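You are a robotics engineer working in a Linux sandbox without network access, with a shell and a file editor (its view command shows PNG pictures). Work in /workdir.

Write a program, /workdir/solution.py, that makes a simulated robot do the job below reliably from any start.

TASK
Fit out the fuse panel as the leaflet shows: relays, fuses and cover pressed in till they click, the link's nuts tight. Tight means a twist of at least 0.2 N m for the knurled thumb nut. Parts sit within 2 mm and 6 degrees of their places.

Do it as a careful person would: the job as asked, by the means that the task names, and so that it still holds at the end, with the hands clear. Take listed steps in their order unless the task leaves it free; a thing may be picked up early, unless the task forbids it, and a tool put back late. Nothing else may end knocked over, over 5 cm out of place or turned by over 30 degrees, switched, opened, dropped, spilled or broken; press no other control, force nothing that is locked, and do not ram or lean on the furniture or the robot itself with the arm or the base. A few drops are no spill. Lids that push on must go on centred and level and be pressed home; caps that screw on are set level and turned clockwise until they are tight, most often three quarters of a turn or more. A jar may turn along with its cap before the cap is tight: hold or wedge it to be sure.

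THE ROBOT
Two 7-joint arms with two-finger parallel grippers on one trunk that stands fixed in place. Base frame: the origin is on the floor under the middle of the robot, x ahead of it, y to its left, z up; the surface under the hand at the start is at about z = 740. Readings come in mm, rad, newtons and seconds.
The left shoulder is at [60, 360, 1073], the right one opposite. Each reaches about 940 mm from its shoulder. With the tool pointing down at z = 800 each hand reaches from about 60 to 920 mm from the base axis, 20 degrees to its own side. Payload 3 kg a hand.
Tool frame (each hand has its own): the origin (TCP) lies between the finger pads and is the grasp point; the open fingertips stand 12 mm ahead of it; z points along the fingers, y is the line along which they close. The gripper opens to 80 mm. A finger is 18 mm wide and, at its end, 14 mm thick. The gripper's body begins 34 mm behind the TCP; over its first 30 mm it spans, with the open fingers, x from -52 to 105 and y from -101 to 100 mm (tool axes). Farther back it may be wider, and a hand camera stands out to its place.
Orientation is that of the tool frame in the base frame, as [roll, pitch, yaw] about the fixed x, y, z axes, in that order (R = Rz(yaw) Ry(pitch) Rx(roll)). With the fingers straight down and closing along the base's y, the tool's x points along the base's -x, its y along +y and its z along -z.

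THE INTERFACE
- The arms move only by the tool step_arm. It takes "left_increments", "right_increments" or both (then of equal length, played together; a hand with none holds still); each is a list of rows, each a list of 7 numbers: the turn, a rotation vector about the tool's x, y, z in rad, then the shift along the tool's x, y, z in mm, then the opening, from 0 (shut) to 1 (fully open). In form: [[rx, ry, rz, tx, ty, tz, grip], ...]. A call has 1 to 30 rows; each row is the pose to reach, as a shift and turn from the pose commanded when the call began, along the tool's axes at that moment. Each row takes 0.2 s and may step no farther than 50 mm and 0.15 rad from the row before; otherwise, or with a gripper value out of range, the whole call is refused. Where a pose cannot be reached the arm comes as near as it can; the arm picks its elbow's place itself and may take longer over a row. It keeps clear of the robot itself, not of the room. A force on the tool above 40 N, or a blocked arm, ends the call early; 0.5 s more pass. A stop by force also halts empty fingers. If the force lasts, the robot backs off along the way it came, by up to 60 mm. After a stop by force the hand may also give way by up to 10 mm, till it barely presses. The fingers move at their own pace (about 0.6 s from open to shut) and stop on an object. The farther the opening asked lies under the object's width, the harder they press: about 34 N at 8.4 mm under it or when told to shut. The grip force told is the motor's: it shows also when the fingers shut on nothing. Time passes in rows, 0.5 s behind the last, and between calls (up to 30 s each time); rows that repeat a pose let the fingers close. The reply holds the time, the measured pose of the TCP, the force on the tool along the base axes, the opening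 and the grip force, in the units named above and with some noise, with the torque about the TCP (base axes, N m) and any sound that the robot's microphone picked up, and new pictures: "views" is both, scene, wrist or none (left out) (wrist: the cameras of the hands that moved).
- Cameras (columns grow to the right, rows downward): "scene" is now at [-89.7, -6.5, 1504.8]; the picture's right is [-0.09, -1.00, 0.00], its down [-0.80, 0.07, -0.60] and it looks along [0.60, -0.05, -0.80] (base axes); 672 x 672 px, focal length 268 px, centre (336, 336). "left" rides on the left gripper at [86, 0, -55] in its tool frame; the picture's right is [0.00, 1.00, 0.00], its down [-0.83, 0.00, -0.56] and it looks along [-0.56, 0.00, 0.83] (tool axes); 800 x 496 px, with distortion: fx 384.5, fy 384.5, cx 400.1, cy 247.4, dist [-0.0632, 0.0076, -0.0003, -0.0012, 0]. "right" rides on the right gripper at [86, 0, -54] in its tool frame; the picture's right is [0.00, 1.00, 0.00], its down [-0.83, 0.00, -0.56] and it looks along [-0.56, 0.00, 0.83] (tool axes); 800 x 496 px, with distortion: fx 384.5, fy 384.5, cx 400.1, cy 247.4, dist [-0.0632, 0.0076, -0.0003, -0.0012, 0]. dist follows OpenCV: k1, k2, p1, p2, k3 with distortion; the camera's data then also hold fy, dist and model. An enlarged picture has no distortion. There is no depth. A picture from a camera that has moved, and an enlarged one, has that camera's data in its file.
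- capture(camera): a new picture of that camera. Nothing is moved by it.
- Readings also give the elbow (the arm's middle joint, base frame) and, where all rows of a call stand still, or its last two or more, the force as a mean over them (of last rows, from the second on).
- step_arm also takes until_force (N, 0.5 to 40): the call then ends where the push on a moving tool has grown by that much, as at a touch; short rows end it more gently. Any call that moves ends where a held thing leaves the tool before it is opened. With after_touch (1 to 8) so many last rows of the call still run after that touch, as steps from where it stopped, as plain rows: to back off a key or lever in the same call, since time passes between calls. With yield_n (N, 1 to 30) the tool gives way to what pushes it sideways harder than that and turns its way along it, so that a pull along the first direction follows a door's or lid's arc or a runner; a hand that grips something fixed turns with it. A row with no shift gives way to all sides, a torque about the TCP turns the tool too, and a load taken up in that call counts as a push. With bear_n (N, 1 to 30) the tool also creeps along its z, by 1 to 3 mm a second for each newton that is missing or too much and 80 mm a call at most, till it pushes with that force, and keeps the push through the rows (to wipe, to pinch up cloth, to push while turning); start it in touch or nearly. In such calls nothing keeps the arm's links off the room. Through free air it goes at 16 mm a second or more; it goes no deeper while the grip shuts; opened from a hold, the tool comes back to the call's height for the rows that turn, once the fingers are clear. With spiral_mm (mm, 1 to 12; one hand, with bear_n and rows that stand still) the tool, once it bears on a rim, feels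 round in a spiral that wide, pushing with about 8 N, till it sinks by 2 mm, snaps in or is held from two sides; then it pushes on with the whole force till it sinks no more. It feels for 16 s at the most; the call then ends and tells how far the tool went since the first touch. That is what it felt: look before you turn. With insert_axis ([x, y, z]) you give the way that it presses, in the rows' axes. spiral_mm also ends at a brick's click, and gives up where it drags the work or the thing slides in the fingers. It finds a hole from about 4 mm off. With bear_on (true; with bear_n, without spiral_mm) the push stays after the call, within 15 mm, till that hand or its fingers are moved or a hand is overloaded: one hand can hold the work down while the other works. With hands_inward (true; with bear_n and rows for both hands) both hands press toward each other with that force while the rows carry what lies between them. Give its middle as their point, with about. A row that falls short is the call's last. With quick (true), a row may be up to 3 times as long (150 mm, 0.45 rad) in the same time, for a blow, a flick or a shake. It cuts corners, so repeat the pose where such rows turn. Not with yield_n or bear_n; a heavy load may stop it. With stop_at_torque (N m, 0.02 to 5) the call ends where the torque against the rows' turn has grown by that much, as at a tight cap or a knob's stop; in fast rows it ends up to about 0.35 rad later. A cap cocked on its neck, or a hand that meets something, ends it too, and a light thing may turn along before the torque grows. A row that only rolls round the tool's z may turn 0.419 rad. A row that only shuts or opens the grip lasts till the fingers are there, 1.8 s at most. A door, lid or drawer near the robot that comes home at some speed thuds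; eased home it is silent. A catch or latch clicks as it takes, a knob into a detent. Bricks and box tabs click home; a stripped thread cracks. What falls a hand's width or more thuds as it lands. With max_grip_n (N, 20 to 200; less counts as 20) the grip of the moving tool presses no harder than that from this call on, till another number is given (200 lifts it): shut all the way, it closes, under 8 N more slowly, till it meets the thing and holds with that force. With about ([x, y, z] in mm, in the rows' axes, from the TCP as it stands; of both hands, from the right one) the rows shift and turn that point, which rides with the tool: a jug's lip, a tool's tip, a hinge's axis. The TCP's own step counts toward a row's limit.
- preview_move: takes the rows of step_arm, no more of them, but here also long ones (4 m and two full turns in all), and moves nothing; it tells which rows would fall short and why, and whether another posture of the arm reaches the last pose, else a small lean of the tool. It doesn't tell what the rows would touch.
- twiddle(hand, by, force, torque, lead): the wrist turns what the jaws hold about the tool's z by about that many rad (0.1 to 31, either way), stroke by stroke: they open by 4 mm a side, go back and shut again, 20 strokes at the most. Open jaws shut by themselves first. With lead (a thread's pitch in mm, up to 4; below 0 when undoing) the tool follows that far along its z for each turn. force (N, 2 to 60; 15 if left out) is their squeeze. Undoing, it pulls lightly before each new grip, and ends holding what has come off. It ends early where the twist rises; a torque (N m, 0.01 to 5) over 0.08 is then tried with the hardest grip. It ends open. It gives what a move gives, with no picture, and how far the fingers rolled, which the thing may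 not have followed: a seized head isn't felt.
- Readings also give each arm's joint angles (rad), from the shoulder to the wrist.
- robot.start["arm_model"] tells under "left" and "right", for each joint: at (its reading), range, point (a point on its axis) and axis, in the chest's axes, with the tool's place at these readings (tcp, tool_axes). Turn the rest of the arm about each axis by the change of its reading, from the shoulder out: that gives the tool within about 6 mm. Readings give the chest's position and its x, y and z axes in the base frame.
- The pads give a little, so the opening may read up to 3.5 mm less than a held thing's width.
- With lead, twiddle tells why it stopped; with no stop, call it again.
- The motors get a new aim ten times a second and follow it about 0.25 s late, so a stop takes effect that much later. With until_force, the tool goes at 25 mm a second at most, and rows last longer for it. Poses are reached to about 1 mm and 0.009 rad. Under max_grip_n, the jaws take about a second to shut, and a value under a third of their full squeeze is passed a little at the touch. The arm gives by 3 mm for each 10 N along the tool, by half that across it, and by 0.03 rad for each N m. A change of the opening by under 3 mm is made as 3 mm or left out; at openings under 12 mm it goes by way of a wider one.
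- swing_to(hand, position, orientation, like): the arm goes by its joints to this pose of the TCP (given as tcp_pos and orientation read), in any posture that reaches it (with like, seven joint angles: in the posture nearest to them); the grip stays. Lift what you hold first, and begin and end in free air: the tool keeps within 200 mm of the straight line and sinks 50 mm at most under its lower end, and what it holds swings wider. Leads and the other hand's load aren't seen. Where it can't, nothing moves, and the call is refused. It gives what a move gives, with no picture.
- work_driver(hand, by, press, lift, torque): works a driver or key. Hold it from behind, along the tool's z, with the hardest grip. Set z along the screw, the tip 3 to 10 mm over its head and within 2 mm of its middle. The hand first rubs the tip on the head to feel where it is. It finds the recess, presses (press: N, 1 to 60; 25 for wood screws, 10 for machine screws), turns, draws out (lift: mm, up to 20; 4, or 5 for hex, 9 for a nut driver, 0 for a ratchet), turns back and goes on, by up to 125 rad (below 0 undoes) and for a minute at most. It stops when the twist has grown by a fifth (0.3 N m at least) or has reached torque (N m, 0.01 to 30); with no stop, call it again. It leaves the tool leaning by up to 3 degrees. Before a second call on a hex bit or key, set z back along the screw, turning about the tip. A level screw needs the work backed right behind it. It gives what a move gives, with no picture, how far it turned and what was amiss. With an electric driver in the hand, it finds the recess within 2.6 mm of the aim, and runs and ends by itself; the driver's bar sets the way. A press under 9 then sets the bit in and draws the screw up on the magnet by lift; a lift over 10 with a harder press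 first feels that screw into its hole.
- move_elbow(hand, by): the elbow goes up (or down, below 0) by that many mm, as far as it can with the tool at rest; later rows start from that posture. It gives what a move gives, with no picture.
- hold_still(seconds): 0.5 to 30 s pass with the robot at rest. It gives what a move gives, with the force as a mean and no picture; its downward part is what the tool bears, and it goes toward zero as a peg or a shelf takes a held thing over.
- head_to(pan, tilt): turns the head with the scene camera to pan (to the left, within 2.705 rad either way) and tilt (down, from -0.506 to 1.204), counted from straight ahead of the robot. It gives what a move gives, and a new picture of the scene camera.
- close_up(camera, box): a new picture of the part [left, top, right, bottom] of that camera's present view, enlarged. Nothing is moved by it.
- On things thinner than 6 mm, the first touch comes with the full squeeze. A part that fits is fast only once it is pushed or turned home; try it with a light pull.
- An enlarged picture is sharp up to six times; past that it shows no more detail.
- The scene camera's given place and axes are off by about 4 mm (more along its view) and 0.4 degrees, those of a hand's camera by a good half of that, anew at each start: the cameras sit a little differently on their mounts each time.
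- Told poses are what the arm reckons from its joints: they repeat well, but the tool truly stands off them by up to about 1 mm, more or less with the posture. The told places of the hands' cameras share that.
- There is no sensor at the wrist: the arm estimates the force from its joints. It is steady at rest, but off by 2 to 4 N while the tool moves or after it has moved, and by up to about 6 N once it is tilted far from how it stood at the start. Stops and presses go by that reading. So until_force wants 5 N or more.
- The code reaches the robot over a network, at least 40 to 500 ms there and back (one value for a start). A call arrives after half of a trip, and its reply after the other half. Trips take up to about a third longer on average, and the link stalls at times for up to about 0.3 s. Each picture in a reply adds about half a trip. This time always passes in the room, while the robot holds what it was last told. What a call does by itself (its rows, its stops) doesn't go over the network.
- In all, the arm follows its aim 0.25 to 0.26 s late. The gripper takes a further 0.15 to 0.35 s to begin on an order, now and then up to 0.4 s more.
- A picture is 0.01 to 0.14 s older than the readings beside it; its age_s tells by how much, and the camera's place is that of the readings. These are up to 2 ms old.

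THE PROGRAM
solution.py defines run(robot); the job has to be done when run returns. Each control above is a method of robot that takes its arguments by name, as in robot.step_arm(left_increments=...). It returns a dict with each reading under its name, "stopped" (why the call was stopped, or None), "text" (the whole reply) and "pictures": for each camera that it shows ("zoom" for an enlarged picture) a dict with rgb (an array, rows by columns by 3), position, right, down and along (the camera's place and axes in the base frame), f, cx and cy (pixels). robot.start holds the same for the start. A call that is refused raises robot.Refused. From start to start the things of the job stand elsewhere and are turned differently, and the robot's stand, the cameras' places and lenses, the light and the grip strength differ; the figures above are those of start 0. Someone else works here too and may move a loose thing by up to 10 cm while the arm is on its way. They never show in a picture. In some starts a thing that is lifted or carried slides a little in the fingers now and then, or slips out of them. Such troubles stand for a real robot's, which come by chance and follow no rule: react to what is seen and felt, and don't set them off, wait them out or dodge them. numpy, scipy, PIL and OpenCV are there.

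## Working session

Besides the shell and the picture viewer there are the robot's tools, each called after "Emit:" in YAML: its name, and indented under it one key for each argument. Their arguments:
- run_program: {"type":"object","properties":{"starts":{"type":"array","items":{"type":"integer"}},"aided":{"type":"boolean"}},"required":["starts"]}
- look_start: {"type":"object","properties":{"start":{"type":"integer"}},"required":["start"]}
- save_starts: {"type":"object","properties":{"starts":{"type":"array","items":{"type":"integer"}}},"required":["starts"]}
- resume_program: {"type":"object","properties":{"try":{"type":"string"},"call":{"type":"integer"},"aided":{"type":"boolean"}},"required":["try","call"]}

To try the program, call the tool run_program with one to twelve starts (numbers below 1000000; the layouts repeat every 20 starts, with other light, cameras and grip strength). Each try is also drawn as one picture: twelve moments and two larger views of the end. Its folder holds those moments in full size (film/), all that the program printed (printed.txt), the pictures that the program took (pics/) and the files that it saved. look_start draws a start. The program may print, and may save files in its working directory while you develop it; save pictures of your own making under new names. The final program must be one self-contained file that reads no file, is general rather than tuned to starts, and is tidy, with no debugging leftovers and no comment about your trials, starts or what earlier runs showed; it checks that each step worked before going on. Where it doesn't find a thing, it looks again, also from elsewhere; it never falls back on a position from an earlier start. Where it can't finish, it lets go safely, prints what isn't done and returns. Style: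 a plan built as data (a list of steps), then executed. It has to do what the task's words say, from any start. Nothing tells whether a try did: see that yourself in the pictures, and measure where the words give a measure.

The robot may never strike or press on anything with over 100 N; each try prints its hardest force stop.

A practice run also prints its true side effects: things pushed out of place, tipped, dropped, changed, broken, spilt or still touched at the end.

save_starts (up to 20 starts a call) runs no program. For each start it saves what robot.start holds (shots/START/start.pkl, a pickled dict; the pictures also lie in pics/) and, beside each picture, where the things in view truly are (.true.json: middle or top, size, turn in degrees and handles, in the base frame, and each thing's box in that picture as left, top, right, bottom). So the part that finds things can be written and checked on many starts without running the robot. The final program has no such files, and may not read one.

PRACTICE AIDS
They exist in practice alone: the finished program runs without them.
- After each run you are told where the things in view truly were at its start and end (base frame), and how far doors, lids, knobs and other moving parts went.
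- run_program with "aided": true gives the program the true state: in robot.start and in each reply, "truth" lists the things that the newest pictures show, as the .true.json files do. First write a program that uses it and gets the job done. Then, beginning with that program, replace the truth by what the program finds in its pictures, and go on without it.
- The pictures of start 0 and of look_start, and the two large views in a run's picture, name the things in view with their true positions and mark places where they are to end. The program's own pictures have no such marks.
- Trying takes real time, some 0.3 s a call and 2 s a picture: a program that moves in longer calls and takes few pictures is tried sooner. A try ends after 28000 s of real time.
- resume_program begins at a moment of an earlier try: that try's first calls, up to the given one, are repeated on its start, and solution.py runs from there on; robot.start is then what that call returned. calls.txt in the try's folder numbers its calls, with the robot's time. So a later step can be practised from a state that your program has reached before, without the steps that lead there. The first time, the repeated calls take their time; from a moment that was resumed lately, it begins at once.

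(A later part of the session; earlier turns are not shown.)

```bash
cd /workdir && cat src/g_cell.py src/g_look.py
```

```text
# ---------------------------------------------------------------- the workplace

SPOT = Boxes.spanning([(-8, 8), (-8, 8), (-1, 1)])
PLAIN_FIRST = ('green', 'yellow', 'orange', 'red', 'blue', 'black', 'grey', 'clear')
RECOGNISED = 0.5
EMPTY = 3.0  # fingers that shut closer than this hold nothing
ON_BENCH = (30, 30, 1.5, 1e-4, 1e-4, 1)


def total(groups):
    return sum(groups, Boxes())


def rims(shape):
    """Thin boxes along the four sides of a plate."""
    x, y, z = shape.solid.halves[0]
    return Boxes([shift(x, 0, z), shift(-x, 0, z), shift(0, y, z), shift(0, -y, z)], [(0, y, z)] * 2 + [(x, 0, z)] * 2)


class Cell:
    """The robot, the bench and everything on it."""

    def __init__(self, robot, parts):
        self.robot, self.parts = robot, parts
        self.arms = self.left, self.right = Arm(self, 'left'), Arm(self, 'right')
        self.left.other, self.right.other = self.right, self.left
        self.scene = Camera(self, 'scene')
        self.bench = self.panel = self.rack = self.board = self.leaflet = None
        self.moved = set()  # the shapes of those among them that have left their places
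        self.clicked = False

    def call(self, control, **arguments):
        """Use a control, take in the readings, and notice a click or a part that has left a hand."""
        try:
            reply = getattr(self.robot, control)(**arguments)
        except self.robot.Refused as refusal:
            raise NoWay(f'{control} was refused: {refusal}')
        self.clicked |= 'snap' in reply['text']
        for arm in self.arms:
            arm.read(reply)
        if reply['stopped'] and 'as much as was asked' not in reply['stopped'] and any(arm.load for arm in self.arms):
            self.call('hold_still', seconds=0.6)
        for arm in self.arms:
            if arm.load and arm.gap < EMPTY and not arm.other.opening < EMPTY < arm.other.gap:
                part, arm.load = arm.load, None
                part.lose(arm.tool[:3, 3])
                raise Setback(f'the {part} slipped out of the {arm.name} hand')
        return reply

    def holder(self, part):
        return next((arm for arm in self.arms if arm.load is part), None)

    def hub(self):
        """A place over the bench that both hands reach well."""
        return np.array([450, 0, 900]) if self.bench is None else np.array([self.bench[0, 3] - 130, -20, 900])

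    def inland(self, points):
        """How far behind the bench's front edge the points are."""
        return apply(inverse(self.bench), points)[..., 0] - WORK_AREA[0][0]

    def robot_boxes(self, camera):
        return total((fingers(arm.gap) if camera is arm.camera else arm.boxes()).at(arm.tool) for arm in self.arms)

    def furniture(self):
        """The big things; where one has not been seen yet, all the room that it may take."""
        if self.bench is None:
            arm = self.right
            outmost = min(arm.boxes().at(arm.tool).corners()[:, 1].min(),
                          (arm.chain.balls(arm.joints)[0, :, 1] - arm.chain.ball_radius).min())
            return STAND + UNSEEN_BENCH + UNSEEN_WALL.at(shift(y=min(-530, outmost - 10)))
        leaflet = UNSEEN_LEAFLET.at(self.bench) if self.leaflet is None else LEAFLET.solid.at(self.leaflet)
        return STAND + (BENCH + ROOM).at(self.bench) + leaflet

    def fixtures(self):
        return [(shape, p) for shape, p in ((PANEL, self.panel), (RACK, self.rack), (BOARD, self.board))
                if p is not None]

    def placed(self, but=None):
        """The parts whose places are known, apart from those in the hands."""
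        return [part for part in self.parts if part.pose is not None and part is not but]

    def obstacles(self, but=None):
        return (self.furniture() + total(shape.solid.at(p) for shape, p in self.fixtures())
                + total(part.solid() for part in self.placed(but)))

    def parts_in_view(self, but=None):
        return total(part.kind.shape.opaque.at(part.pose) for part in self.placed(but))

    def screens(self, but=None):
        """What may hide a part from a camera."""
        return total(shape.opaque.at(p) for shape, p in self.fixtures()) + self.parts_in_view(but)

    def lost(self):
        return [part for part in self.parts if part.pose is None and not self.holder(part)]

    def ground(self):
        return BENCH.at(self.bench) + total(shape.solid[:1].at(p) for shape, p in self.fixtures())

    def set_panel(self, p):
        self.panel = p
        for part in self.parts:
            if part.seat is not None:
                part.pose = p @ part.seat

    # ---- finding the fixtures

    def spot_panel(self, pictures):
        """The panel's rough place, by its black blocks in the scene camera's picture."""
        (score, p), = places(patches(pictures, 'black'), PANEL.solid[1:7], shift(z=BENCH_HEIGHT),
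                             ((300, 1000), (-500, 300)), (17,), yaws=np.arange(-12, 13) * 0.04, count=1, rim=22)
        if score < 0.3:
            raise Setback('the panel is not in sight')
        self.bench = raised(p, -17)

    def find_fixture(self, shape, colour, patch, height, pictures, near):
        """Fit a flat thing that lies within a hand's width of a pose."""
        area = [(-130 - half, 130 + half) for half in shape.solid.halves[0, :2]]
        found = places(patches(pictures, colour), patch, near, area, (height,), np.arange(-0.45, 0.46, 0.03), count=2)
        guesses = [raised(p, -height) @ shift(x, y) for _, p in found for x in (-4, 0, 4) for y in (-4, 0, 4)]
        best = fit(shape, guesses, pictures, self.parts_in_view(), colour, freedom=ON_BENCH)[0]
        if best.support < 0.35:
            raise Setback('the panel or one of the boards is not made out')
        return best.pose

    def find_panel(self, pictures):
        near = self.bench if self.panel is None else self.panel
        self.set_panel(self.find_fixture(PANEL, 'black', PANEL.solid[1:7], 20, pictures, near))

    def find_board(self, shape, side, pictures):
        return self.find_fixture(shape, 'wood', shape.solid[:1], 6, pictures, self.bench @ shift(-20, 255 * side))

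    def find_leaflet(self, pictures):
        """First its lower edge, then its ends."""
        flat = dict(freedom=FLAT, slop=1.5)
        guesses = [self.bench @ shift(x, -30) @ turn(yaw * Z)
                   for x in range(120, 200, 6) for yaw in np.arange(-5, 6) * 0.03]
        fits = fit(LEAFLET, guesses, pictures, windows=(4, 3, 2, 1), **flat)
        guesses = [one.pose @ shift(y=y) for one in distinct(fits, 2) for y in range(-130, 131, 5)]
        self.leaflet = fit(LEAFLET, guesses, pictures, windows=(3, 2, 1, 0.7), **flat)[0].pose

    # ---- finding the parts

    def accounted_for(self):
        """The things that could be taken for a part, as far as they are known."""
        fixed = total((shape.solid[1:] + rims(shape)).at(p) for shape, p in self.fixtures())
        parts = total(part.solid() for part in self.placed())
        return (fixed + parts).grown(1.5) + LEAFLET.solid.at(self.leaflet).grown(6)

    def pick_out(self, wanted, pictures, area):
        """Give as many of the wanted parts as these pictures show in an area of the bench their poses."""
        for colour in PLAIN_FIRST:
            missing = [part for part in wanted if part.colour == colour and part.pose is None]
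            if missing and colour == 'clear':
                self.pick_out_cover(missing[0], pictures, area)
            elif missing:
                self.pick_out_colour(missing, pictures, area)

    def pick_out_colour(self, missing, pictures, area):
        colour = missing[0].colour
        kinds = list({part.kind.name: part.kind for part in self.parts if part.colour == colour}.values())
        views = patches(pictures, colour, self.accounted_for(), outlined=colour in ('black', 'grey'))
        for score, spot in places(views, SPOT, self.bench, area, (6, 14, 22, 32, 46), count=len(missing) + 6, rim=30):
            showing = [picture for picture in pictures if picture.shows(spot[:3, 3])]
            taken = total(part.solid() for part in self.placed()).distance(spot[:3, 3]) < 2
            if score < 0.12 or all(part.pose is not None for part in missing):
                return
            if taken or len(showing) < 2:
                continue
            centre, screens = centre_of([view for view in views if view.picture in showing], spot[:3, 3], 20), self.screens()
            fits = {kind: recognise(kind, colour, centre, showing, screens, self.ground()) for kind in kinds}
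            kind = max(kinds, key=lambda kind: fits[kind].support)
            p = fits[kind].pose
            free = self.obstacles().distance(p[:3, 3]) > 0
            if fits[kind].support > RECOGNISED and free and has_colour(kind, colour, p, showing, screens):
                for part in [part for part in missing if part.kind is kind and part.pose is None][:1]:
                    part.pose = self.rested(kind, p)

    def rested(self, kind, p):
        """The pose, let down or lifted onto the ground if it is close to that."""
        above = height_over(self.ground(), kind.shape, p)
        return raised(p, -above) if above < 1.5 else p

    def pick_out_cover(self, cover, pictures, area):
        known, screens = self.accounted_for() + PANEL.solid[:1].at(self.panel), self.screens()
        fits = []
        for lying, (half_x, half_z) in ((np.eye(4), COVER_KIND.body[::2]), (turn(PI / 2 * Y), COVER_KIND.body[::-2])):
            found = lid_places(pictures, half_x, 75, self.bench, area, 2 * half_z + 3, known)
            guesses = [p @ shift(x, y, z - half_z) @ turn(tilt * X) @ lying for _, p in found
                       for z, tilt in ((-3, 0), (3, 0), (0, 0.04), (0, -0.04))
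                       for x, y in ((0, 0), (3, 0), (-3, 0), (0, 4), (0, -4))]
            fits += fit(COVER, guesses, pictures, screens, windows=COARSE[2:])
            best = max(fits, key=lambda one: one.evidence)
            fits += fit(COVER, best.pose @ COVER_KIND.lookalikes, pictures, screens, windows=COARSE[2:])
            best = max(fits, key=lambda one: one.evidence)
            if best.support > 0.45:
                break
        if best.support > 0.4:
            p = max((best.pose, best.pose @ HALF_TURN), key=lambda p: label_share(p, pictures))
            cover.pose = self.rested(cover.kind, p)


def label_share(cover, pictures):
    """How yellow the place of the cover's label is, in the picture that shows it best."""
    points = apply(cover, np.array(list(itertools.product([-22.2], np.linspace(-22, 22, 23), np.linspace(-4, 6, 6)))))
    likes = []
    for picture in pictures:
        pixels = picture.project(points)[0]
        if unit(picture.pose[:3, 3] - points.mean(0)) @ cover[:3, 0] < -0.25 and picture.inside(pixels).mean() > 0.6:
            likes.append((sample(picture.likeness('yellow'), pixels) * picture.inside(pixels)).mean())
    return max(likes, default=0.08)


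# ---------------------------------------------------------------- looking

ZONES = {1: ((-235, 240), (60, 440)), -1: ((-235, 240), (-440, -60))}  # where the rack's and the board's parts lie
SLIGHTLY = (3, 3, 1.5, 0.004, 0.004, 0.015)
PLAIN_TO_SEE = 25  # so much of a thing's edges has to be in view for its absence to tell


def tiles(frame, xs, ys):
    return apply(frame, [(x, y, 12) for x in xs for y in ys])


def nearer_arm(cell, point):
    return min(cell.arms, key=lambda arm: length(point[:2] - arm.chain.shoulder[:2]))


def look_round(arm, centres, radius, distance, count):
    """Pictures of these points from several sides."""
    arm.other.park()
    tools, joints, cost, sides = arm.viewpoints(np.mean(centres, axis=0), distance)
    alike, pictures = np.zeros(len(cost)), []
    while len(pictures) < count * len(centres):
        k = np.argmin(cost + 4 * alike + 0.15 * length(joints - arm.joints) + 0.3 * DICE.random(len(cost)))
        if cost[k] >= BARRED:
            raise NoWay(f'the {arm.name} arm finds no place to look from')
        cost[k] = 2 * BARRED
        with suppress(NoWay):
            arm.travel(tools[k], joints[k])
            pictures += [arm.camera.picture_of(centre, radius) for centre in centres]
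            alike = np.maximum(alike, ramp(sides @ sides[k], 0.7, 1))
    if arm.camera.lens.balance is None:
        arm.camera.lens.learn_cast(pictures)
    return pictures


def survey(cell):
    """Find the panel, the leaflet, the rack, the board and the parts; if that fails, look again with the head turned."""
    for pan in (None, -0.35, 0.1, -0.15):
        try:
            if pan is not None:
                cell.scene.last_told = told_pose(cell.call('head_to', pan=pan, tilt=0.9)['pictures']['scene'])
            return survey_once(cell)
        except Setback as setback:
            print(f'Looking the bench over: {setback}')
    raise Setback('the workplace is not made out')


def survey_once(cell):
    for arm in cell.arms:
        arm.camera.calibrate()
    cell.panel = cell.rack = cell.board = cell.leaflet = None
    cell.scene.lens = Lens()
    overview = cell.scene.picture_of(np.array([650, -100, BENCH_HEIGHT]), 400)
    cell.scene.lens.learn_cast([overview])
    cell.spot_panel([overview])
    middle = look_round(cell.right, tiles(cell.bench, [40], [0]), 150, 260, 2)
    cell.find_panel(middle)
    cell.scene.lens.error = inverse(overview.told) @ shift(*(cell.panel - cell.bench)[:2, 3]) @ overview.pose
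    cell.bench = cell.panel
    cell.find_leaflet([overview, cell.scene.picture_of(apply(cell.bench, (190, -40, 60)), 280)] + middle)
    for side in (-1, 1):
        survey_zone(cell, side, middle)


def survey_zone(cell, side, more=()):
    """Look the rack (side 1) or the board (side -1) over, with the loose parts round it."""
    arm = cell.left if side > 0 else cell.right
    pictures = look_round(arm, tiles(cell.bench, (-85, 75), (170 * side, 320 * side)), 115, 280, 3)
    wanted = [part for part in cell.parts if part.kind.side == side and part.seat is None and not cell.holder(part)]
    for part in wanted:
        part.lose(None)
    if side > 0:
        cell.rack = cell.find_board(RACK, side, pictures)
    else:
        cell.board = cell.find_board(BOARD, side, pictures)
    cell.pick_out(wanted, pictures + list(more), ZONES[side])


def leads(cell, part, thorough):
    """Places at which to look for a missing part, the likeliest first."""
    if part.last_seen is not None:
        yield part.last_seen
    if part.tint:
        for arm in cell.arms:
            arm.park()
        pictures = [cell.scene.picture_of(centre, 215) for centre in tiles(cell.bench, [0], (-290, 0, 290))]
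        views = patches(pictures, part.colour, cell.accounted_for(), outlined=part.colour in ('black', 'grey'))
        for score, spot in places(views, SPOT, cell.bench, WORK_AREA, (6, 20), count=3, rim=30):
            if score > 0.15:
                yield spot[:3, 3]
    if thorough:
        spots = tiles(cell.bench, (-130, 70), part.kind.side * np.array([130, 320, -50, -260]))
        yield from spots if part.last_seen is None else sorted(spots, key=lambda spot: length(spot - part.last_seen))


def look_for(cell, part, thorough):
    """Search the bench for a part whose place is not known."""
    part.sought = True
    for spot in leads(cell, part, thorough):
        x, y, _ = apply(inverse(cell.bench), spot)
        area = [(max(low, middle - 150), min(high, middle + 150)) for middle, (low, high) in zip((x, y), WORK_AREA)]
        with suppress(NoWay):
            pictures = look_round(nearer_arm(cell, spot), tiles(cell.bench, [x], [y]), 120, 220, 3)
            refresh(cell, pictures, apply(cell.bench, (x, y, 0)), 150)
            if not cell.moved:
                cell.pick_out(cell.lost(), pictures, area)
        relocate(cell)
        if part.pose is not None:
            return


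def is_gone(seen, support=0.3):
    return seen.amount > PLAIN_TO_SEE and seen.support < support


def refresh(cell, pictures, centre, reach):
    """Bring the places of the things round a point up to date."""
    for name, shape in (('panel', PANEL), ('rack', RACK), ('board', BOARD)):
        p = getattr(cell, name)
        if shape.solid.at(p).distance(centre) < reach:
            guesses = [p @ shift(x, y) for x, y in ((0, 0), (5, 0), (-5, 0), (0, 5), (0, -5))]
            seen = fit(shape, guesses, pictures, cell.parts_in_view(), freedom=SLIGHTLY)[0]
            if seen.support > 0.4:
                setattr(cell, name, levelled(seen.pose))
            elif is_gone(seen, 0.2) and seen.amount > 3 * PLAIN_TO_SEE:
                cell.moved.add(shape)
    cell.set_panel(cell.panel)
    for part in cell.placed():
        if part.seat is None and length(part.pose[:3, 3] - centre) < reach + part.kind.shape.size:
            seen = fit(part.kind.shape, [part.pose] + shaken(part.kind.shape, part.pose, 2, 8), pictures,
                       cell.screens(but=part), part.tint, freedom=(5, 5, 5, 0.2, 0.2, 0.2))[0]
            if seen.support > 0.45 and seen.amount > PLAIN_TO_SEE:
                part.pose = seen.pose
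            elif is_gone(seen, 0.33):
                part.lose(part.pose[:3, 3])


def inspect(arm, part):
    """Take a close look at a part that is about to be picked up, and at its surroundings."""
    cell, kind, centre = arm.cell, part.kind, part.pose[:3, 3]
    pictures = look_round(arm, [centre], kind.shape.size + 45, 170 + kind.shape.size / 2, 2)
    refresh(cell, pictures, centre, 60)
    if cell.moved or part.pose is None:
        raise Setback(f'the {part} or its surroundings have been moved')
    screens = cell.screens(but=part)
    seen = fit(kind.shape, part.pose, pictures, screens, part.tint, windows=COARSE[2:])[0]
    other = fit(kind.shape, part.pose @ kind.lookalikes, pictures, screens, part.tint, windows=COARSE[2:])[0]
    if part.tint and max(seen.support, other.support) < 0.62:
        other = recognise(kind, part.tint, part.pose[:3, 3], pictures, screens, cell.ground())
    if other.evidence > 1.1 * seen.evidence + 2:
        seen, part.pose = other, other.pose
    if is_gone(seen, 0.38) or (kind is RELAY_KIND and not has_colour(kind, part.tint, seen.pose, pictures, screens)):
        part.lose(centre)
        raise Setback(f'the {part} no longer lies as it did')


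def relocate(cell):
    """Find again whichever of panel, rack and board has been moved."""
    for shape, side in ((PANEL, 0), (RACK, 1), (BOARD, -1)):
        if shape in cell.moved:
            cell.moved.remove(shape)
            if side:
                survey_zone(cell, side)
            else:
                cell.find_panel(look_round(cell.right, [cell.panel[:3, 3]], 200, 300, 2))


def likeliest(fits, expected):
    """The fit that is best borne out, allowing for how far each is from what was expected."""
    return max(fits, key=lambda one: one.support - np.minimum(apart(one.pose, expected), (6, 0.2)) @ (0.008, 0.8))


def slid_to(part, expected, tool, pictures):
    """The fit of a part that lies flat between the pads, along which it may have slid."""
    shape = part.kind.shape
    flat = dict(colour=part.tint, freedom=(8, 0.2, 8, 0.01, 0.4, 0.01), axes=tool[:3, :3], slop=0.01)
    slides = [shift(x, 0, z) @ turn(a * Y) for x in (0, -4, 4) for z in (0, -4, 4, 8) for a in (0, -0.2, 0.2)]
    rough = fit(shape, tool @ slides @ inverse(tool) @ expected, pictures, windows=COARSE[1:], **flat)
    line_of_sight = unit(expected[:3, 3] - pictures[0].pose[:3, 3])
    guesses = [shift(*(depth * line_of_sight)) @ p for p in [expected] + [one.pose for one in distinct(rough, 3)]
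               for depth in (0, -1.3, 1.3, -2.6, 2.6)]
    return likeliest(fit(shape, guesses, pictures, windows=FINE[2:], **flat), expected)


def examine_load(arm):
    """Measure how the load sits in the fingers."""
    part, shape = arm.load, arm.load.kind.shape
    pictures = [arm.camera.picture_of_part(shape, arm.load_pose())]
    tool = arm.camera.tool_in(pictures[0])
    square = arm.handle is not None and abs(arm.gap + 1 - arm.handle.width) < 2.5
    seen = slid_to(part, tool @ inverse(arm.handle.squared(arm.grip)), tool, pictures) if square else None
    if not square or seen.support < 0.42:
        fits = fit(shape, shaken(shape, arm.load_pose(), 4, 150), pictures, colour=part.tint, windows=(6, 5) + COARSE)
        seen = fit(shape, [p for one in distinct(fits, 4) for p in [one.pose] + shaken(shape, one.pose, 2, 10)],
                   pictures, colour=part.tint)[0]
        arm.handle = None
        if seen.support < 0.42:
            return
    before, arm.grip = arm.grip, inverse(seen.pose) @ tool
    if part.kind is NUT_KIND:
        arm.grip = turn(heading(before @ inverse(arm.grip)) * Z) @ arm.grip
    arm.handle = arm.handle or next((one for one in part.kind.handles if one.holds(arm.grip, arm.gap)), None)
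```

```bash
cd /workdir && cat src/i_handle.py src/k_plan.py
```

```text
# ---------------------------------------------------------------- picking up, handing over, putting down

TOUCH = 7.0  # the force at which a guarded move ends
BACKS = (0, 15, 30, STANDOFF)


def sight(arm, part, expected, screens, freedom):
    """Where the hand's camera sees a part that should be close to a pose; None if it is not there."""
    shape = part.kind.shape
    pictures = [arm.camera.picture_of_part(shape, expected, 15)]
    steps = [np.zeros(3)] + [way * axis for axis in np.eye(3)[np.array(freedom[:3]) > 1] for way in (3.5, -3.5)]
    fits = fit(shape, [shift(*step) @ expected for step in steps], pictures, screens, part.tint, COARSE[2:], freedom,
               slop=0.01)
    fits += fit(shape, [expected] + [one.pose for one in fits], pictures, screens, part.tint, FINE[1:], freedom, slop=0.01)
    seen = likeliest(fits, expected)
    if seen.amount < PLAIN_TO_SEE:
        return expected
    distance, angle = apart(seen.pose, expected)
    return seen.pose if seen.support > 0.35 and distance < 7 and angle < 0.15 else None


def close_in(arm, part, handle, target):
    """From the standoff, move in along the fingers and shut them on the part."""
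    opening = arm.opening
    if not (arm.glide(backed(target, 27), until_force=TOUCH) and arm.glide(target, until_force=TOUCH)):
        arm.glide(backed(arm.aim, 0.8))
    if apart(arm.tool, target)[0] < 3.5:
        arm.set_fingers(SHUT)
        if EMPTY < arm.gap < handle.width + 2.5:
            return
        arm.set_fingers(opening)
    arm.glide(backed(arm.aim, STANDOFF))
    raise Setback(f'the {arm.name} hand did not get hold of the {part}')


def let_go(arm):
    arm.load = None
    arm.set_fingers(arm.gap + 1 + 2 * RELEASE)
    arm.glide(backed(arm.aim, STANDOFF))


def pick_up(errand, grasp):
    """Check the part's place, grip it and lift it."""
    cell, part = errand.cell, grasp.part
    inspect(grasp.arm, part)
    again = GraspSearch(errand, grasp.arm, part, grasp.handle).breed([grasp], (0.6, 0.4, 0.25))
    grasp = again[0] if again and again[0].cost < grasp.cost + 1 else best_grasp(errand, [part])
    if grasp is None:
        raise Setback(f'there is no way to grip the {part}')
    arm = grasp.arm
    part.mishaps.append(grasp.tool)
    arm.other.park()
    arm.set_fingers(grasp.opening)
    arm.travel(backed(grasp.tool, STANDOFF), grasp.joints)
    seen = sight(arm, part, part.pose, cell.screens(but=part), (2, 2, 0.1, 0.004, 0.004, 0.01))
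    if seen is None:
        raise Setback(f'the {part} has moved')
    target = shift(*(seen - part.pose)[:3, 3]) @ grasp.tool
    close_in(arm, part, grasp.handle, target)
    arm.load, arm.handle, arm.grip = part, grasp.handle, grasp.handle.squared(inverse(seen) @ arm.tool)
    part.pose, part.mishaps = None, []
    arm.glide(raised(arm.aim, 55), step=11)


def meetings(giver, grip):
    """Where both hands can hold the load at once: its pose and the two postures, the best first."""
    cell, count = giver.cell, 4000
    spots = cell.hub() + DICE.uniform(-1, 1, (count, 3)) * (70, 120, 70)
    poses = pose(Rotation.from_quat(DICE.normal(size=(count, 4))).as_matrix(), spots)
    hands = ((giver, giver.grip), (giver.other, grip))
    cost = penalty(cell.inland(spots), 110, 50) + 0.004 * (spots[:, 2] - BENCH_HEIGHT)
    for arm, hold in hands:
        tools = poses @ hold
        cost += (penalty(-tilt_of(tools), -0.8, -2.0) + penalty(-arm.side * tools[:, 1, 2], 0.6, -0.2)
                 + penalty(arm.chain.spare_reach(tools), 80, 20))
    chosen, joints = np.argsort(cost)[:120], []
    poses, cost, things = poses[chosen], cost[chosen], cell.obstacles()
    for arm, hold in hands:
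        room = np.min([hand_boxes(45).gaps(things, backed(poses @ hold, by)).min(1) for by in (0, STANDOFF)], axis=0)
        there, strain = arm.postures(poses @ hold)
        cost += penalty(room, 30, 18) + strain + arm.postures(backed(poses @ hold, STANDOFF))[1]
        joints.append(there)
    balls = [arm.chain.balls(there) for (arm, _), there in zip(hands, joints)]
    cost += penalty(ball_gaps(*balls, giver.chain.ball_radius), 90, 30, 2)
    return [(poses[k], joints[0][k], joints[1][k]) for k in np.argsort(cost)[:5] if cost[k] < BARRED]


def hand_over(errand, giver, final):
    """Hold the part out, and take it with the other hand."""
    taker, part, (_, handle, grip) = giver.other, giver.load, final
    taker.park()
    taker.set_fingers(handle.width + 2 * TAKING)
    for place, givers, takers in meetings(giver, grip):
        with suppress(NoWay):
            giver.travel(place @ giver.grip, givers)
            examine_load(giver)
            if giver.handle is None or errand.handover(giver.handle, giver.grip[None], final, BACKS, 0.6)[0] >= BARRED:
                raise Setback(f'the {part} has slid in the fingers')
            taker.travel(backed(giver.load_pose() @ grip, STANDOFF), takers)
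            break
    else:
        raise NoWay('the hands find no place to meet')
    seen = sight(taker, part, giver.load_pose(), Boxes(), (3, 3, 3, 0.02, 0.02, 0.02))
    if seen is None:
        raise Setback(f'the {part} is not where it was held out')
    close_in(taker, part, handle, seen @ grip)
    taker.load, taker.handle, taker.grip = part, handle, handle.squared(inverse(seen) @ taker.tool)
    let_go(giver)
    giver.park()


def resting_places(arm):
    """Where and how the load can be put down: cost, its pose, whether it will stay so, and the arm's posture."""
    cell, kind = arm.cell, arm.load.kind
    hand, things = hand_boxes(arm.gap + 1, RELEASE), cell.obstacles()
    spots = tiles(cell.bench, (-180, -150, -120), range(-200, 321, 40)) - 12 * Z
    above = things[things.corners()[:, 2].reshape(-1, 8).max(1) > cell.bench[2, 3] + 2]
    spot_cost = penalty(above.distance(spots + 5 * Z) - min(kind.shape.size, 40), 50, 8, 2)
    for part in cell.lost():
        if part.last_seen is not None:
            spot_cost += 5 * ramp(length((spots - part.last_seen)[:, :2]), 120, 60)
    for one in cell.arms:
        spot_cost += penalty(one.chain.spare_reach(shift(*spots.T) @ pointing_down()), 60, -200, 4)
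    found = []
    for up, extra in [(up, 2.5 * (up[2] < 1 == kind.rests[0][2])) for up in kind.rests] + [(-arm.grip[:3, 2], 6.0)]:
        lying = turn_onto(up, Z)
        foot = kind.shape.solid.at(lying).corners()[:, 2].min()
        drop = max(0.0, foot + 1.0 - hand.at(lying @ arm.grip).corners()[:, 2].min())
        if drop > 15:
            continue
        best = np.argsort(spot_cost)[:8]
        poses = (shift(*(spots[best] + (drop - foot) * Z).T)[:, None] @ turns(np.arange(12) * PI / 6, Z) @ lying).reshape(-1, 4, 4)
        joints, cost = arm.postures(poses @ arm.grip)
        room = (hand.at(arm.grip) + kind.shape.solid).gaps(above, poses).min(1)
        cost += penalty(room, 30, 8) + penalty(cell.inland(apply(poses, kind.shape.solid.corners())).min(1), 45, 15)
        cost += np.repeat(spot_cost[best], 12) + extra + 0.7 * drop + tilt_of(lying @ arm.grip)
        steady = drop < 1 and extra < 6 and arm.handle is not None
        found += [(cost[k], poses[k], steady, joints[k]) for k in np.argsort(cost)[:3] if cost[k] < BARRED]
    return sorted(found, key=lambda place: place[0])


def put_down(arm):
    """Set the load down on a free part of the bench."""
    part = arm.load
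    arm.other.park()
    for _, place, steady, joints in resting_places(arm):
        with suppress(NoWay):
            arm.travel(raised(place, 40) @ arm.grip, joints)
            break
    else:
        raise NoWay(f'there is no place to put the {part} down')
    arm.glide(raised(place, -3) @ arm.grip, until_force=6)
    arm.glide(raised(arm.aim, 0.6))
    part.pose = arm.cell.rested(part.kind, arm.load_pose())
    let_go(arm)
    if not steady:
        part.lose(part.pose[:3, 3])


def move_on(errand, arm):
    """With a part in the hand: True if it can be fitted as it is held; else pass it on, or put it down."""
    examine_load(arm)
    routes = []
    if arm.handle is not None:
        grips = arm.grip[None]
        routes = [(final[0] + errand.handover(arm.handle, grips, final, BACKS)[0], final)
                  for final in errand.takeovers(arm.other)]
        routes.append((errand.best_seat(arm, arm.handle, arm.grip)[0] - 1, None))
    limit = min(LONG_DETOUR_COST + 2, errand.standing(arm.handle, arm.grip[None])[0] + 1) if routes else 0
    for cost, final in sorted(routes, key=lambda route: route[0])[:4]:
        if cost < limit:
            if final is None:
                return True
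            with suppress(NoWay):
                hand_over(errand, arm, final)
                return False
    put_down(arm)
    return False


def fingertips_on(top, leans):
    """Tool poses that set the shut fingertips, or their lower edge, on the origin of a level frame; and their costs."""
    yaws, tilts = np.array(list(itertools.product(np.arange(8) * PI / 4, leans))).T
    tools = [top @ pointing_down(yaw, tilt) @ shift(8 * np.sign(tilt), 0, -FINGERTIP) for yaw, tilt in zip(yaws, tilts)]
    return np.array(tools), 3 * np.abs(tilts)


def handiest(cell, part, opening, paths, costs):
    """Of several paths of the tool round a part (stages, paths, 4, 4): the arm that does best, and where it begins."""
    things, tools = lowered(cell.obstacles(but=part).near(part.pose[:3, 3], 330)), paths.reshape(-1, 4, 4)
    room = hand_boxes(opening).gaps(things, tools, far=4).min(1).reshape(len(paths), -1).min(0)
    ends = paths[[0, -1]].reshape(-1, 4, 4)
    strains = [(arm.postures(ends)[1] + penalty(arm.chain.spare_reach(ends), 25, 4)).reshape(2, -1).max(0)
               for arm in cell.arms]
    totals = np.array(strains) + costs + penalty(room, 4, 0.5, 2)
    if totals.min() >= BARRED:
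        raise NoWay(f'neither hand gets to the {part}')
    which, k = np.unravel_index(totals.argmin(), totals.shape)
    return cell.arms[which], paths[0, k]


def slides(cell, part):
    """Level moves that take a part to where there is room for the fingers, the best first, each as five stages."""
    shape, centre = part.kind.shape, part.pose[:3, 3]
    foot = part.solid().corners()[:, 2].min()
    things = cell.obstacles(but=part).near(centre, 150 + shape.size)
    things = things[things.corners()[:, 2].reshape(-1, 8).max(1) > foot + 3]
    moves = DICE.uniform(-1, 1, (1500, 3)) * (50, 50, 1.2) * DICE.random((1500, 1)) ** 0.5
    stages = np.stack([shift(*(centre + share * moves * (1, 1, 0)).T) @ turns(share * moves[:, 2], Z) @ shift(*-centre)
                       for share in np.linspace(0.2, 1, 5)], axis=1)
    ends = stages[:, -1] @ part.pose
    low, high = shape.solid.corners().min(0), shape.solid.corners().max(0)
    rooms = [np.full(len(moves), 50.0)]
    for handle in part.kind.handles:
        if abs((part.pose @ handle.frame)[2, 1]) < 0.5:
            needed = Boxes(shift(*(low + high) / 2), (high - low) / 2 + 19 * np.abs(handle.frame[:3, 1]))
            rooms.append(handle.cost + 0.3 * (6 - needed.gaps(things, ends, far=6)[:, 0]))
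    least = min(1.5, part.solid().gaps(things).min() - 0.5)
    way = shape.solid.gaps(things, (stages @ part.pose).reshape(-1, 4, 4), far=4).reshape(len(moves), -1).min(1)
    ground = cell.ground().grown((-10, -10, 0))
    afloat = ground.distance(ends[:, :3, 3]) - ground.distance(centre)
    reach = np.max([arm.chain.spare_reach(shift(*ends[:, :3, 3].T) @ pointing_down()) for arm in cell.arms], axis=0)
    cost = (np.min(rooms, axis=0) + 0.015 * length(moves[:, :2]) + 0.3 * np.abs(moves[:, 2]) + BARRED * (way < least)
            + 2 * ramp(afloat, 0, 4) + 0.03 * np.maximum(40 - reach, 0) + BARRED * (length(moves * (1, 1, 20)) < 6))
    return [stages[k] for k in np.argsort(cost)[:6] if cost[k] < BARRED]


def drag(cell, part):
    """Press on a part that cannot be gripped where it lies, and slide it to where it can."""
    part.drags += 1
    inspect(nearer_arm(cell, part.pose[:3, 3]), part)
    body = part.kind.body
    up = np.argmax(np.abs(part.pose[2, :3]))
    top = shift(*apply(part.pose, np.eye(3)[up] * body * np.sign(part.pose[2, up])))
    square = turn(heading(part.pose @ pose(np.roll(np.eye(3), up + 1, axis=0))) * Z)
    tools, costs = fingertips_on(top @ square, LEANS + (0.75, -0.75))
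    for stages in slides(cell, part):
        with suppress(NoWay):
            arm, tool = handiest(cell, part, SHUT, np.r_[np.eye(4)[None], stages][:, None] @ tools, costs)
            arm.other.park()
            arm.set_fingers(SHUT)
            arm.travel(raised(tool, 35))
            break
    else:
        raise NoWay(f'there is no way to slide the {part}')
    arm.glide(raised(tool, -2), until_force=5)
    arm.bear(6)
    arm.rub(arm.rows_to(stages[-1] @ arm.aim, 3, 0.06), 6)
    arm.bear(1)
    arm.glide(raised(arm.tool, STANDOFF))
    part.lose(apply(stages[-1], part.pose[:3, 3]))


# ---------------------------------------------------------------- the plan

class Job:
    """One part to be fitted into one seat of the panel."""

    def __init__(self, kind, colour, place, height):
        self.kind, self.colour, self.seat = kind, colour, shift(*place, height)
        self.part = None  # the part that stands in the seat
        self.height = 0.0  # how far over home it was last seen
        self.fast = False  # whether it has clicked, or was felt to be tight
        self.returns = 0  # how often a hand has come back to it
        self.done = False

    def __str__(self):
        return f'{self.colour} {self.kind.name} at ({self.seat[0, 3]:.0f}, {self.seat[1, 3]:.0f}) on the panel'

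    def take(self, cell, part):
        self.part, part.seat = part, self.seat
        cell.set_panel(cell.panel)

    def latched(self):
        return self.fast and self.kind.clicks

    def give_up(self):
        """The part has to be taken out and fitted anew."""
        self.part.lose(self.part.pose[:3, 3])
        self.part = None


Step = namedtuple('Step', 'name fasten jobs')


def make_plan():
    """The leaflet's steps, in its order."""
    def jobs(kind, colours, spots, height):
        return [Job(kind, colour, place, height) for colour, place in zip(colours, spots)]

    return [
        Step('plug in the relays', press, jobs(RELAY_KIND, ('black', 'blue', 'grey'), RELAY_PLACES, 33.5)),
        Step('plug in the first fuses', press, jobs(FUSE_KIND, ('green', 'yellow', 'red'), FUSE_PLACES[:3], 33.0)),
        Step('plug in the other fuses', press, jobs(FUSE_KIND, ('yellow', 'orange', 'green'), FUSE_PLACES[3:], 33.0)),
        Step('lay the link on its studs', settle, jobs(LINK_KIND, ('red',), [(0, -88)], 29.0)),
        Step('tighten the nuts', tighten, jobs(NUT_KIND, ('black', 'black'), STUD_PLACES, 41.0)),
        Step('press on the cover', press, jobs(COVER_KIND, ('clear',), [(-28, 36)], 33.5)),
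    ]


def fetch(errand, job, patient):
    """Pick up a part for the job, or make room for that; if patient, False where there is no easy way yet."""
    cell = errand.cell
    parts = [part for part in cell.parts if part.kind is job.kind and part.colour == job.colour and part.seat is None]
    if all(part.pose is None for part in parts):
        look_for(cell, parts[0], thorough=True)
    parts = [part for part in parts if part.pose is not None]
    if not parts:
        raise Setback('the part is not to be found')
    parts = [part for part in parts if PANEL.solid[:1].grown((0, 0, 80)).at(cell.panel).distance(part.pose[:3, 3]) < 0] or parts
    for part in parts:
        offsets = inverse(errand.seats) @ part.pose
        if not job.returns and np.any((length(offsets[:, :2, 3]) < 2.5) & (offsets[:, 2, 3] < 10) & (offsets[:, 2, 2] > 0.99)
                                      & (offsets[:, 0, 0] > 0.95)):
            job.height, job.fast = offsets[0, 2, 3], False
            job.take(cell, part)
            return True
    grasp = best_grasp(errand, parts)
    if patient and (grasp is None or grasp.cost > 6):
        return False
    grasp = grasp or best_grasp(errand, parts) or best_grasp(errand, parts)
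    part = min(parts, key=lambda part: part.drags) if grasp is None else grasp.part
    if grasp is None or (grasp.cost > 9 and not part.drags):
        with suppress(NoWay):
            drag(cell, part)
            return True
    if grasp:
        pick_up(errand, grasp)
    return grasp is not None


def check(arm, job, felt):
    """Take the hand away, and make sure that the part is home: by its click and the height felt, else by pictures."""
    let_go(arm)
    if job.kind.clicks and (job.fast or job.returns > 1) and abs(felt) < HOME + 1:
        job.done = True
        return
    height = height_over_seat(arm, job.part)
    if height is not None:
        job.height, job.done = height, job.fast and height < HOME
    elif not job.latched():
        job.give_up()
        raise Setback('the part is not in its seat')


def advance(cell, job, fasten, patient):
    """Do the next thing that a job needs; False if it is better left till later."""
    relocate(cell)
    errand = Errand(cell, job.kind, job.seat)
    arm = next((arm for arm in cell.arms if arm.load), None)
    unsought = [part for part in cell.lost() if not part.sought]
    if arm and (arm.load.kind, arm.load.colour) != (job.kind, job.colour):
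        put_down(arm)
    elif arm:
        part = arm.load
        if move_on(errand, arm):
            (job.fast, felt), job.returns, job.height = insert(errand, arm, fasten), 0, 0.0
            job.take(cell, part)
            check(arm, job, felt)
    elif job.part and job.returns < 3:
        job.returns += 1
        arm, home = return_to(cell, job.part, job.height)
        job.fast |= fasten(arm, job.part.pose)
        check(arm, job, (arm.tool - home)[2, 3])
    elif job.part and job.latched():
        job.done = True
    elif job.part:
        job.give_up()
        raise Setback('the part does not go home')
    elif unsought:
        look_for(cell, unsought[0], thorough=False)
    else:
        return fetch(errand, job, patient)
    return True


def work_on(cell, job, fasten, patient):
    """One round of work on a job."""
    setbacks = 0
    for _ in range(20):
        try:
            if job.done or setbacks > 4 or not advance(cell, job, fasten, patient):
                return
        except Setback as setback:
            print(f'{job}: {setback}')
            setbacks += 1


def carry_out(cell, step):
    """Work through a step's jobs, the easy ones first; True if all are done."""
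    for patient in (True, False, False, False):
        for job in step.jobs:
            work_on(cell, job, step.fasten, patient)
    return all(job.done for job in step.jobs)


def stand_down(cell):
    """Put down whatever is held, and take the hands out of the way."""
    for arm in cell.arms:
        if arm.load:
            with suppress(Setback):
                put_down(arm)
        if arm.load:
            with suppress(Setback):
                arm.glide(raised(arm.aim, cell.bench[2, 3] - arm.aim[2, 3]), until_force=6)
                let_go(arm)
    for arm in cell.arms:
        with suppress(Setback):
            arm.park()


def run(robot):
    plan = make_plan()
    cell = Cell(robot, [Part(job.kind, job.colour) for step in plan for job in step.jobs])
    try:
        survey(cell)
        for step in plan:
            if not carry_out(cell, step):
                break
    except Setback as setback:
        print(f'Stopped: {setback}')
    finally:
        stand_down(cell)
    undone = [f'Not done: {step.name}: {job}' for step in plan for job in step.jobs if not job.done]
    print('\n'.join(undone) or 'The panel is fitted out.')
```

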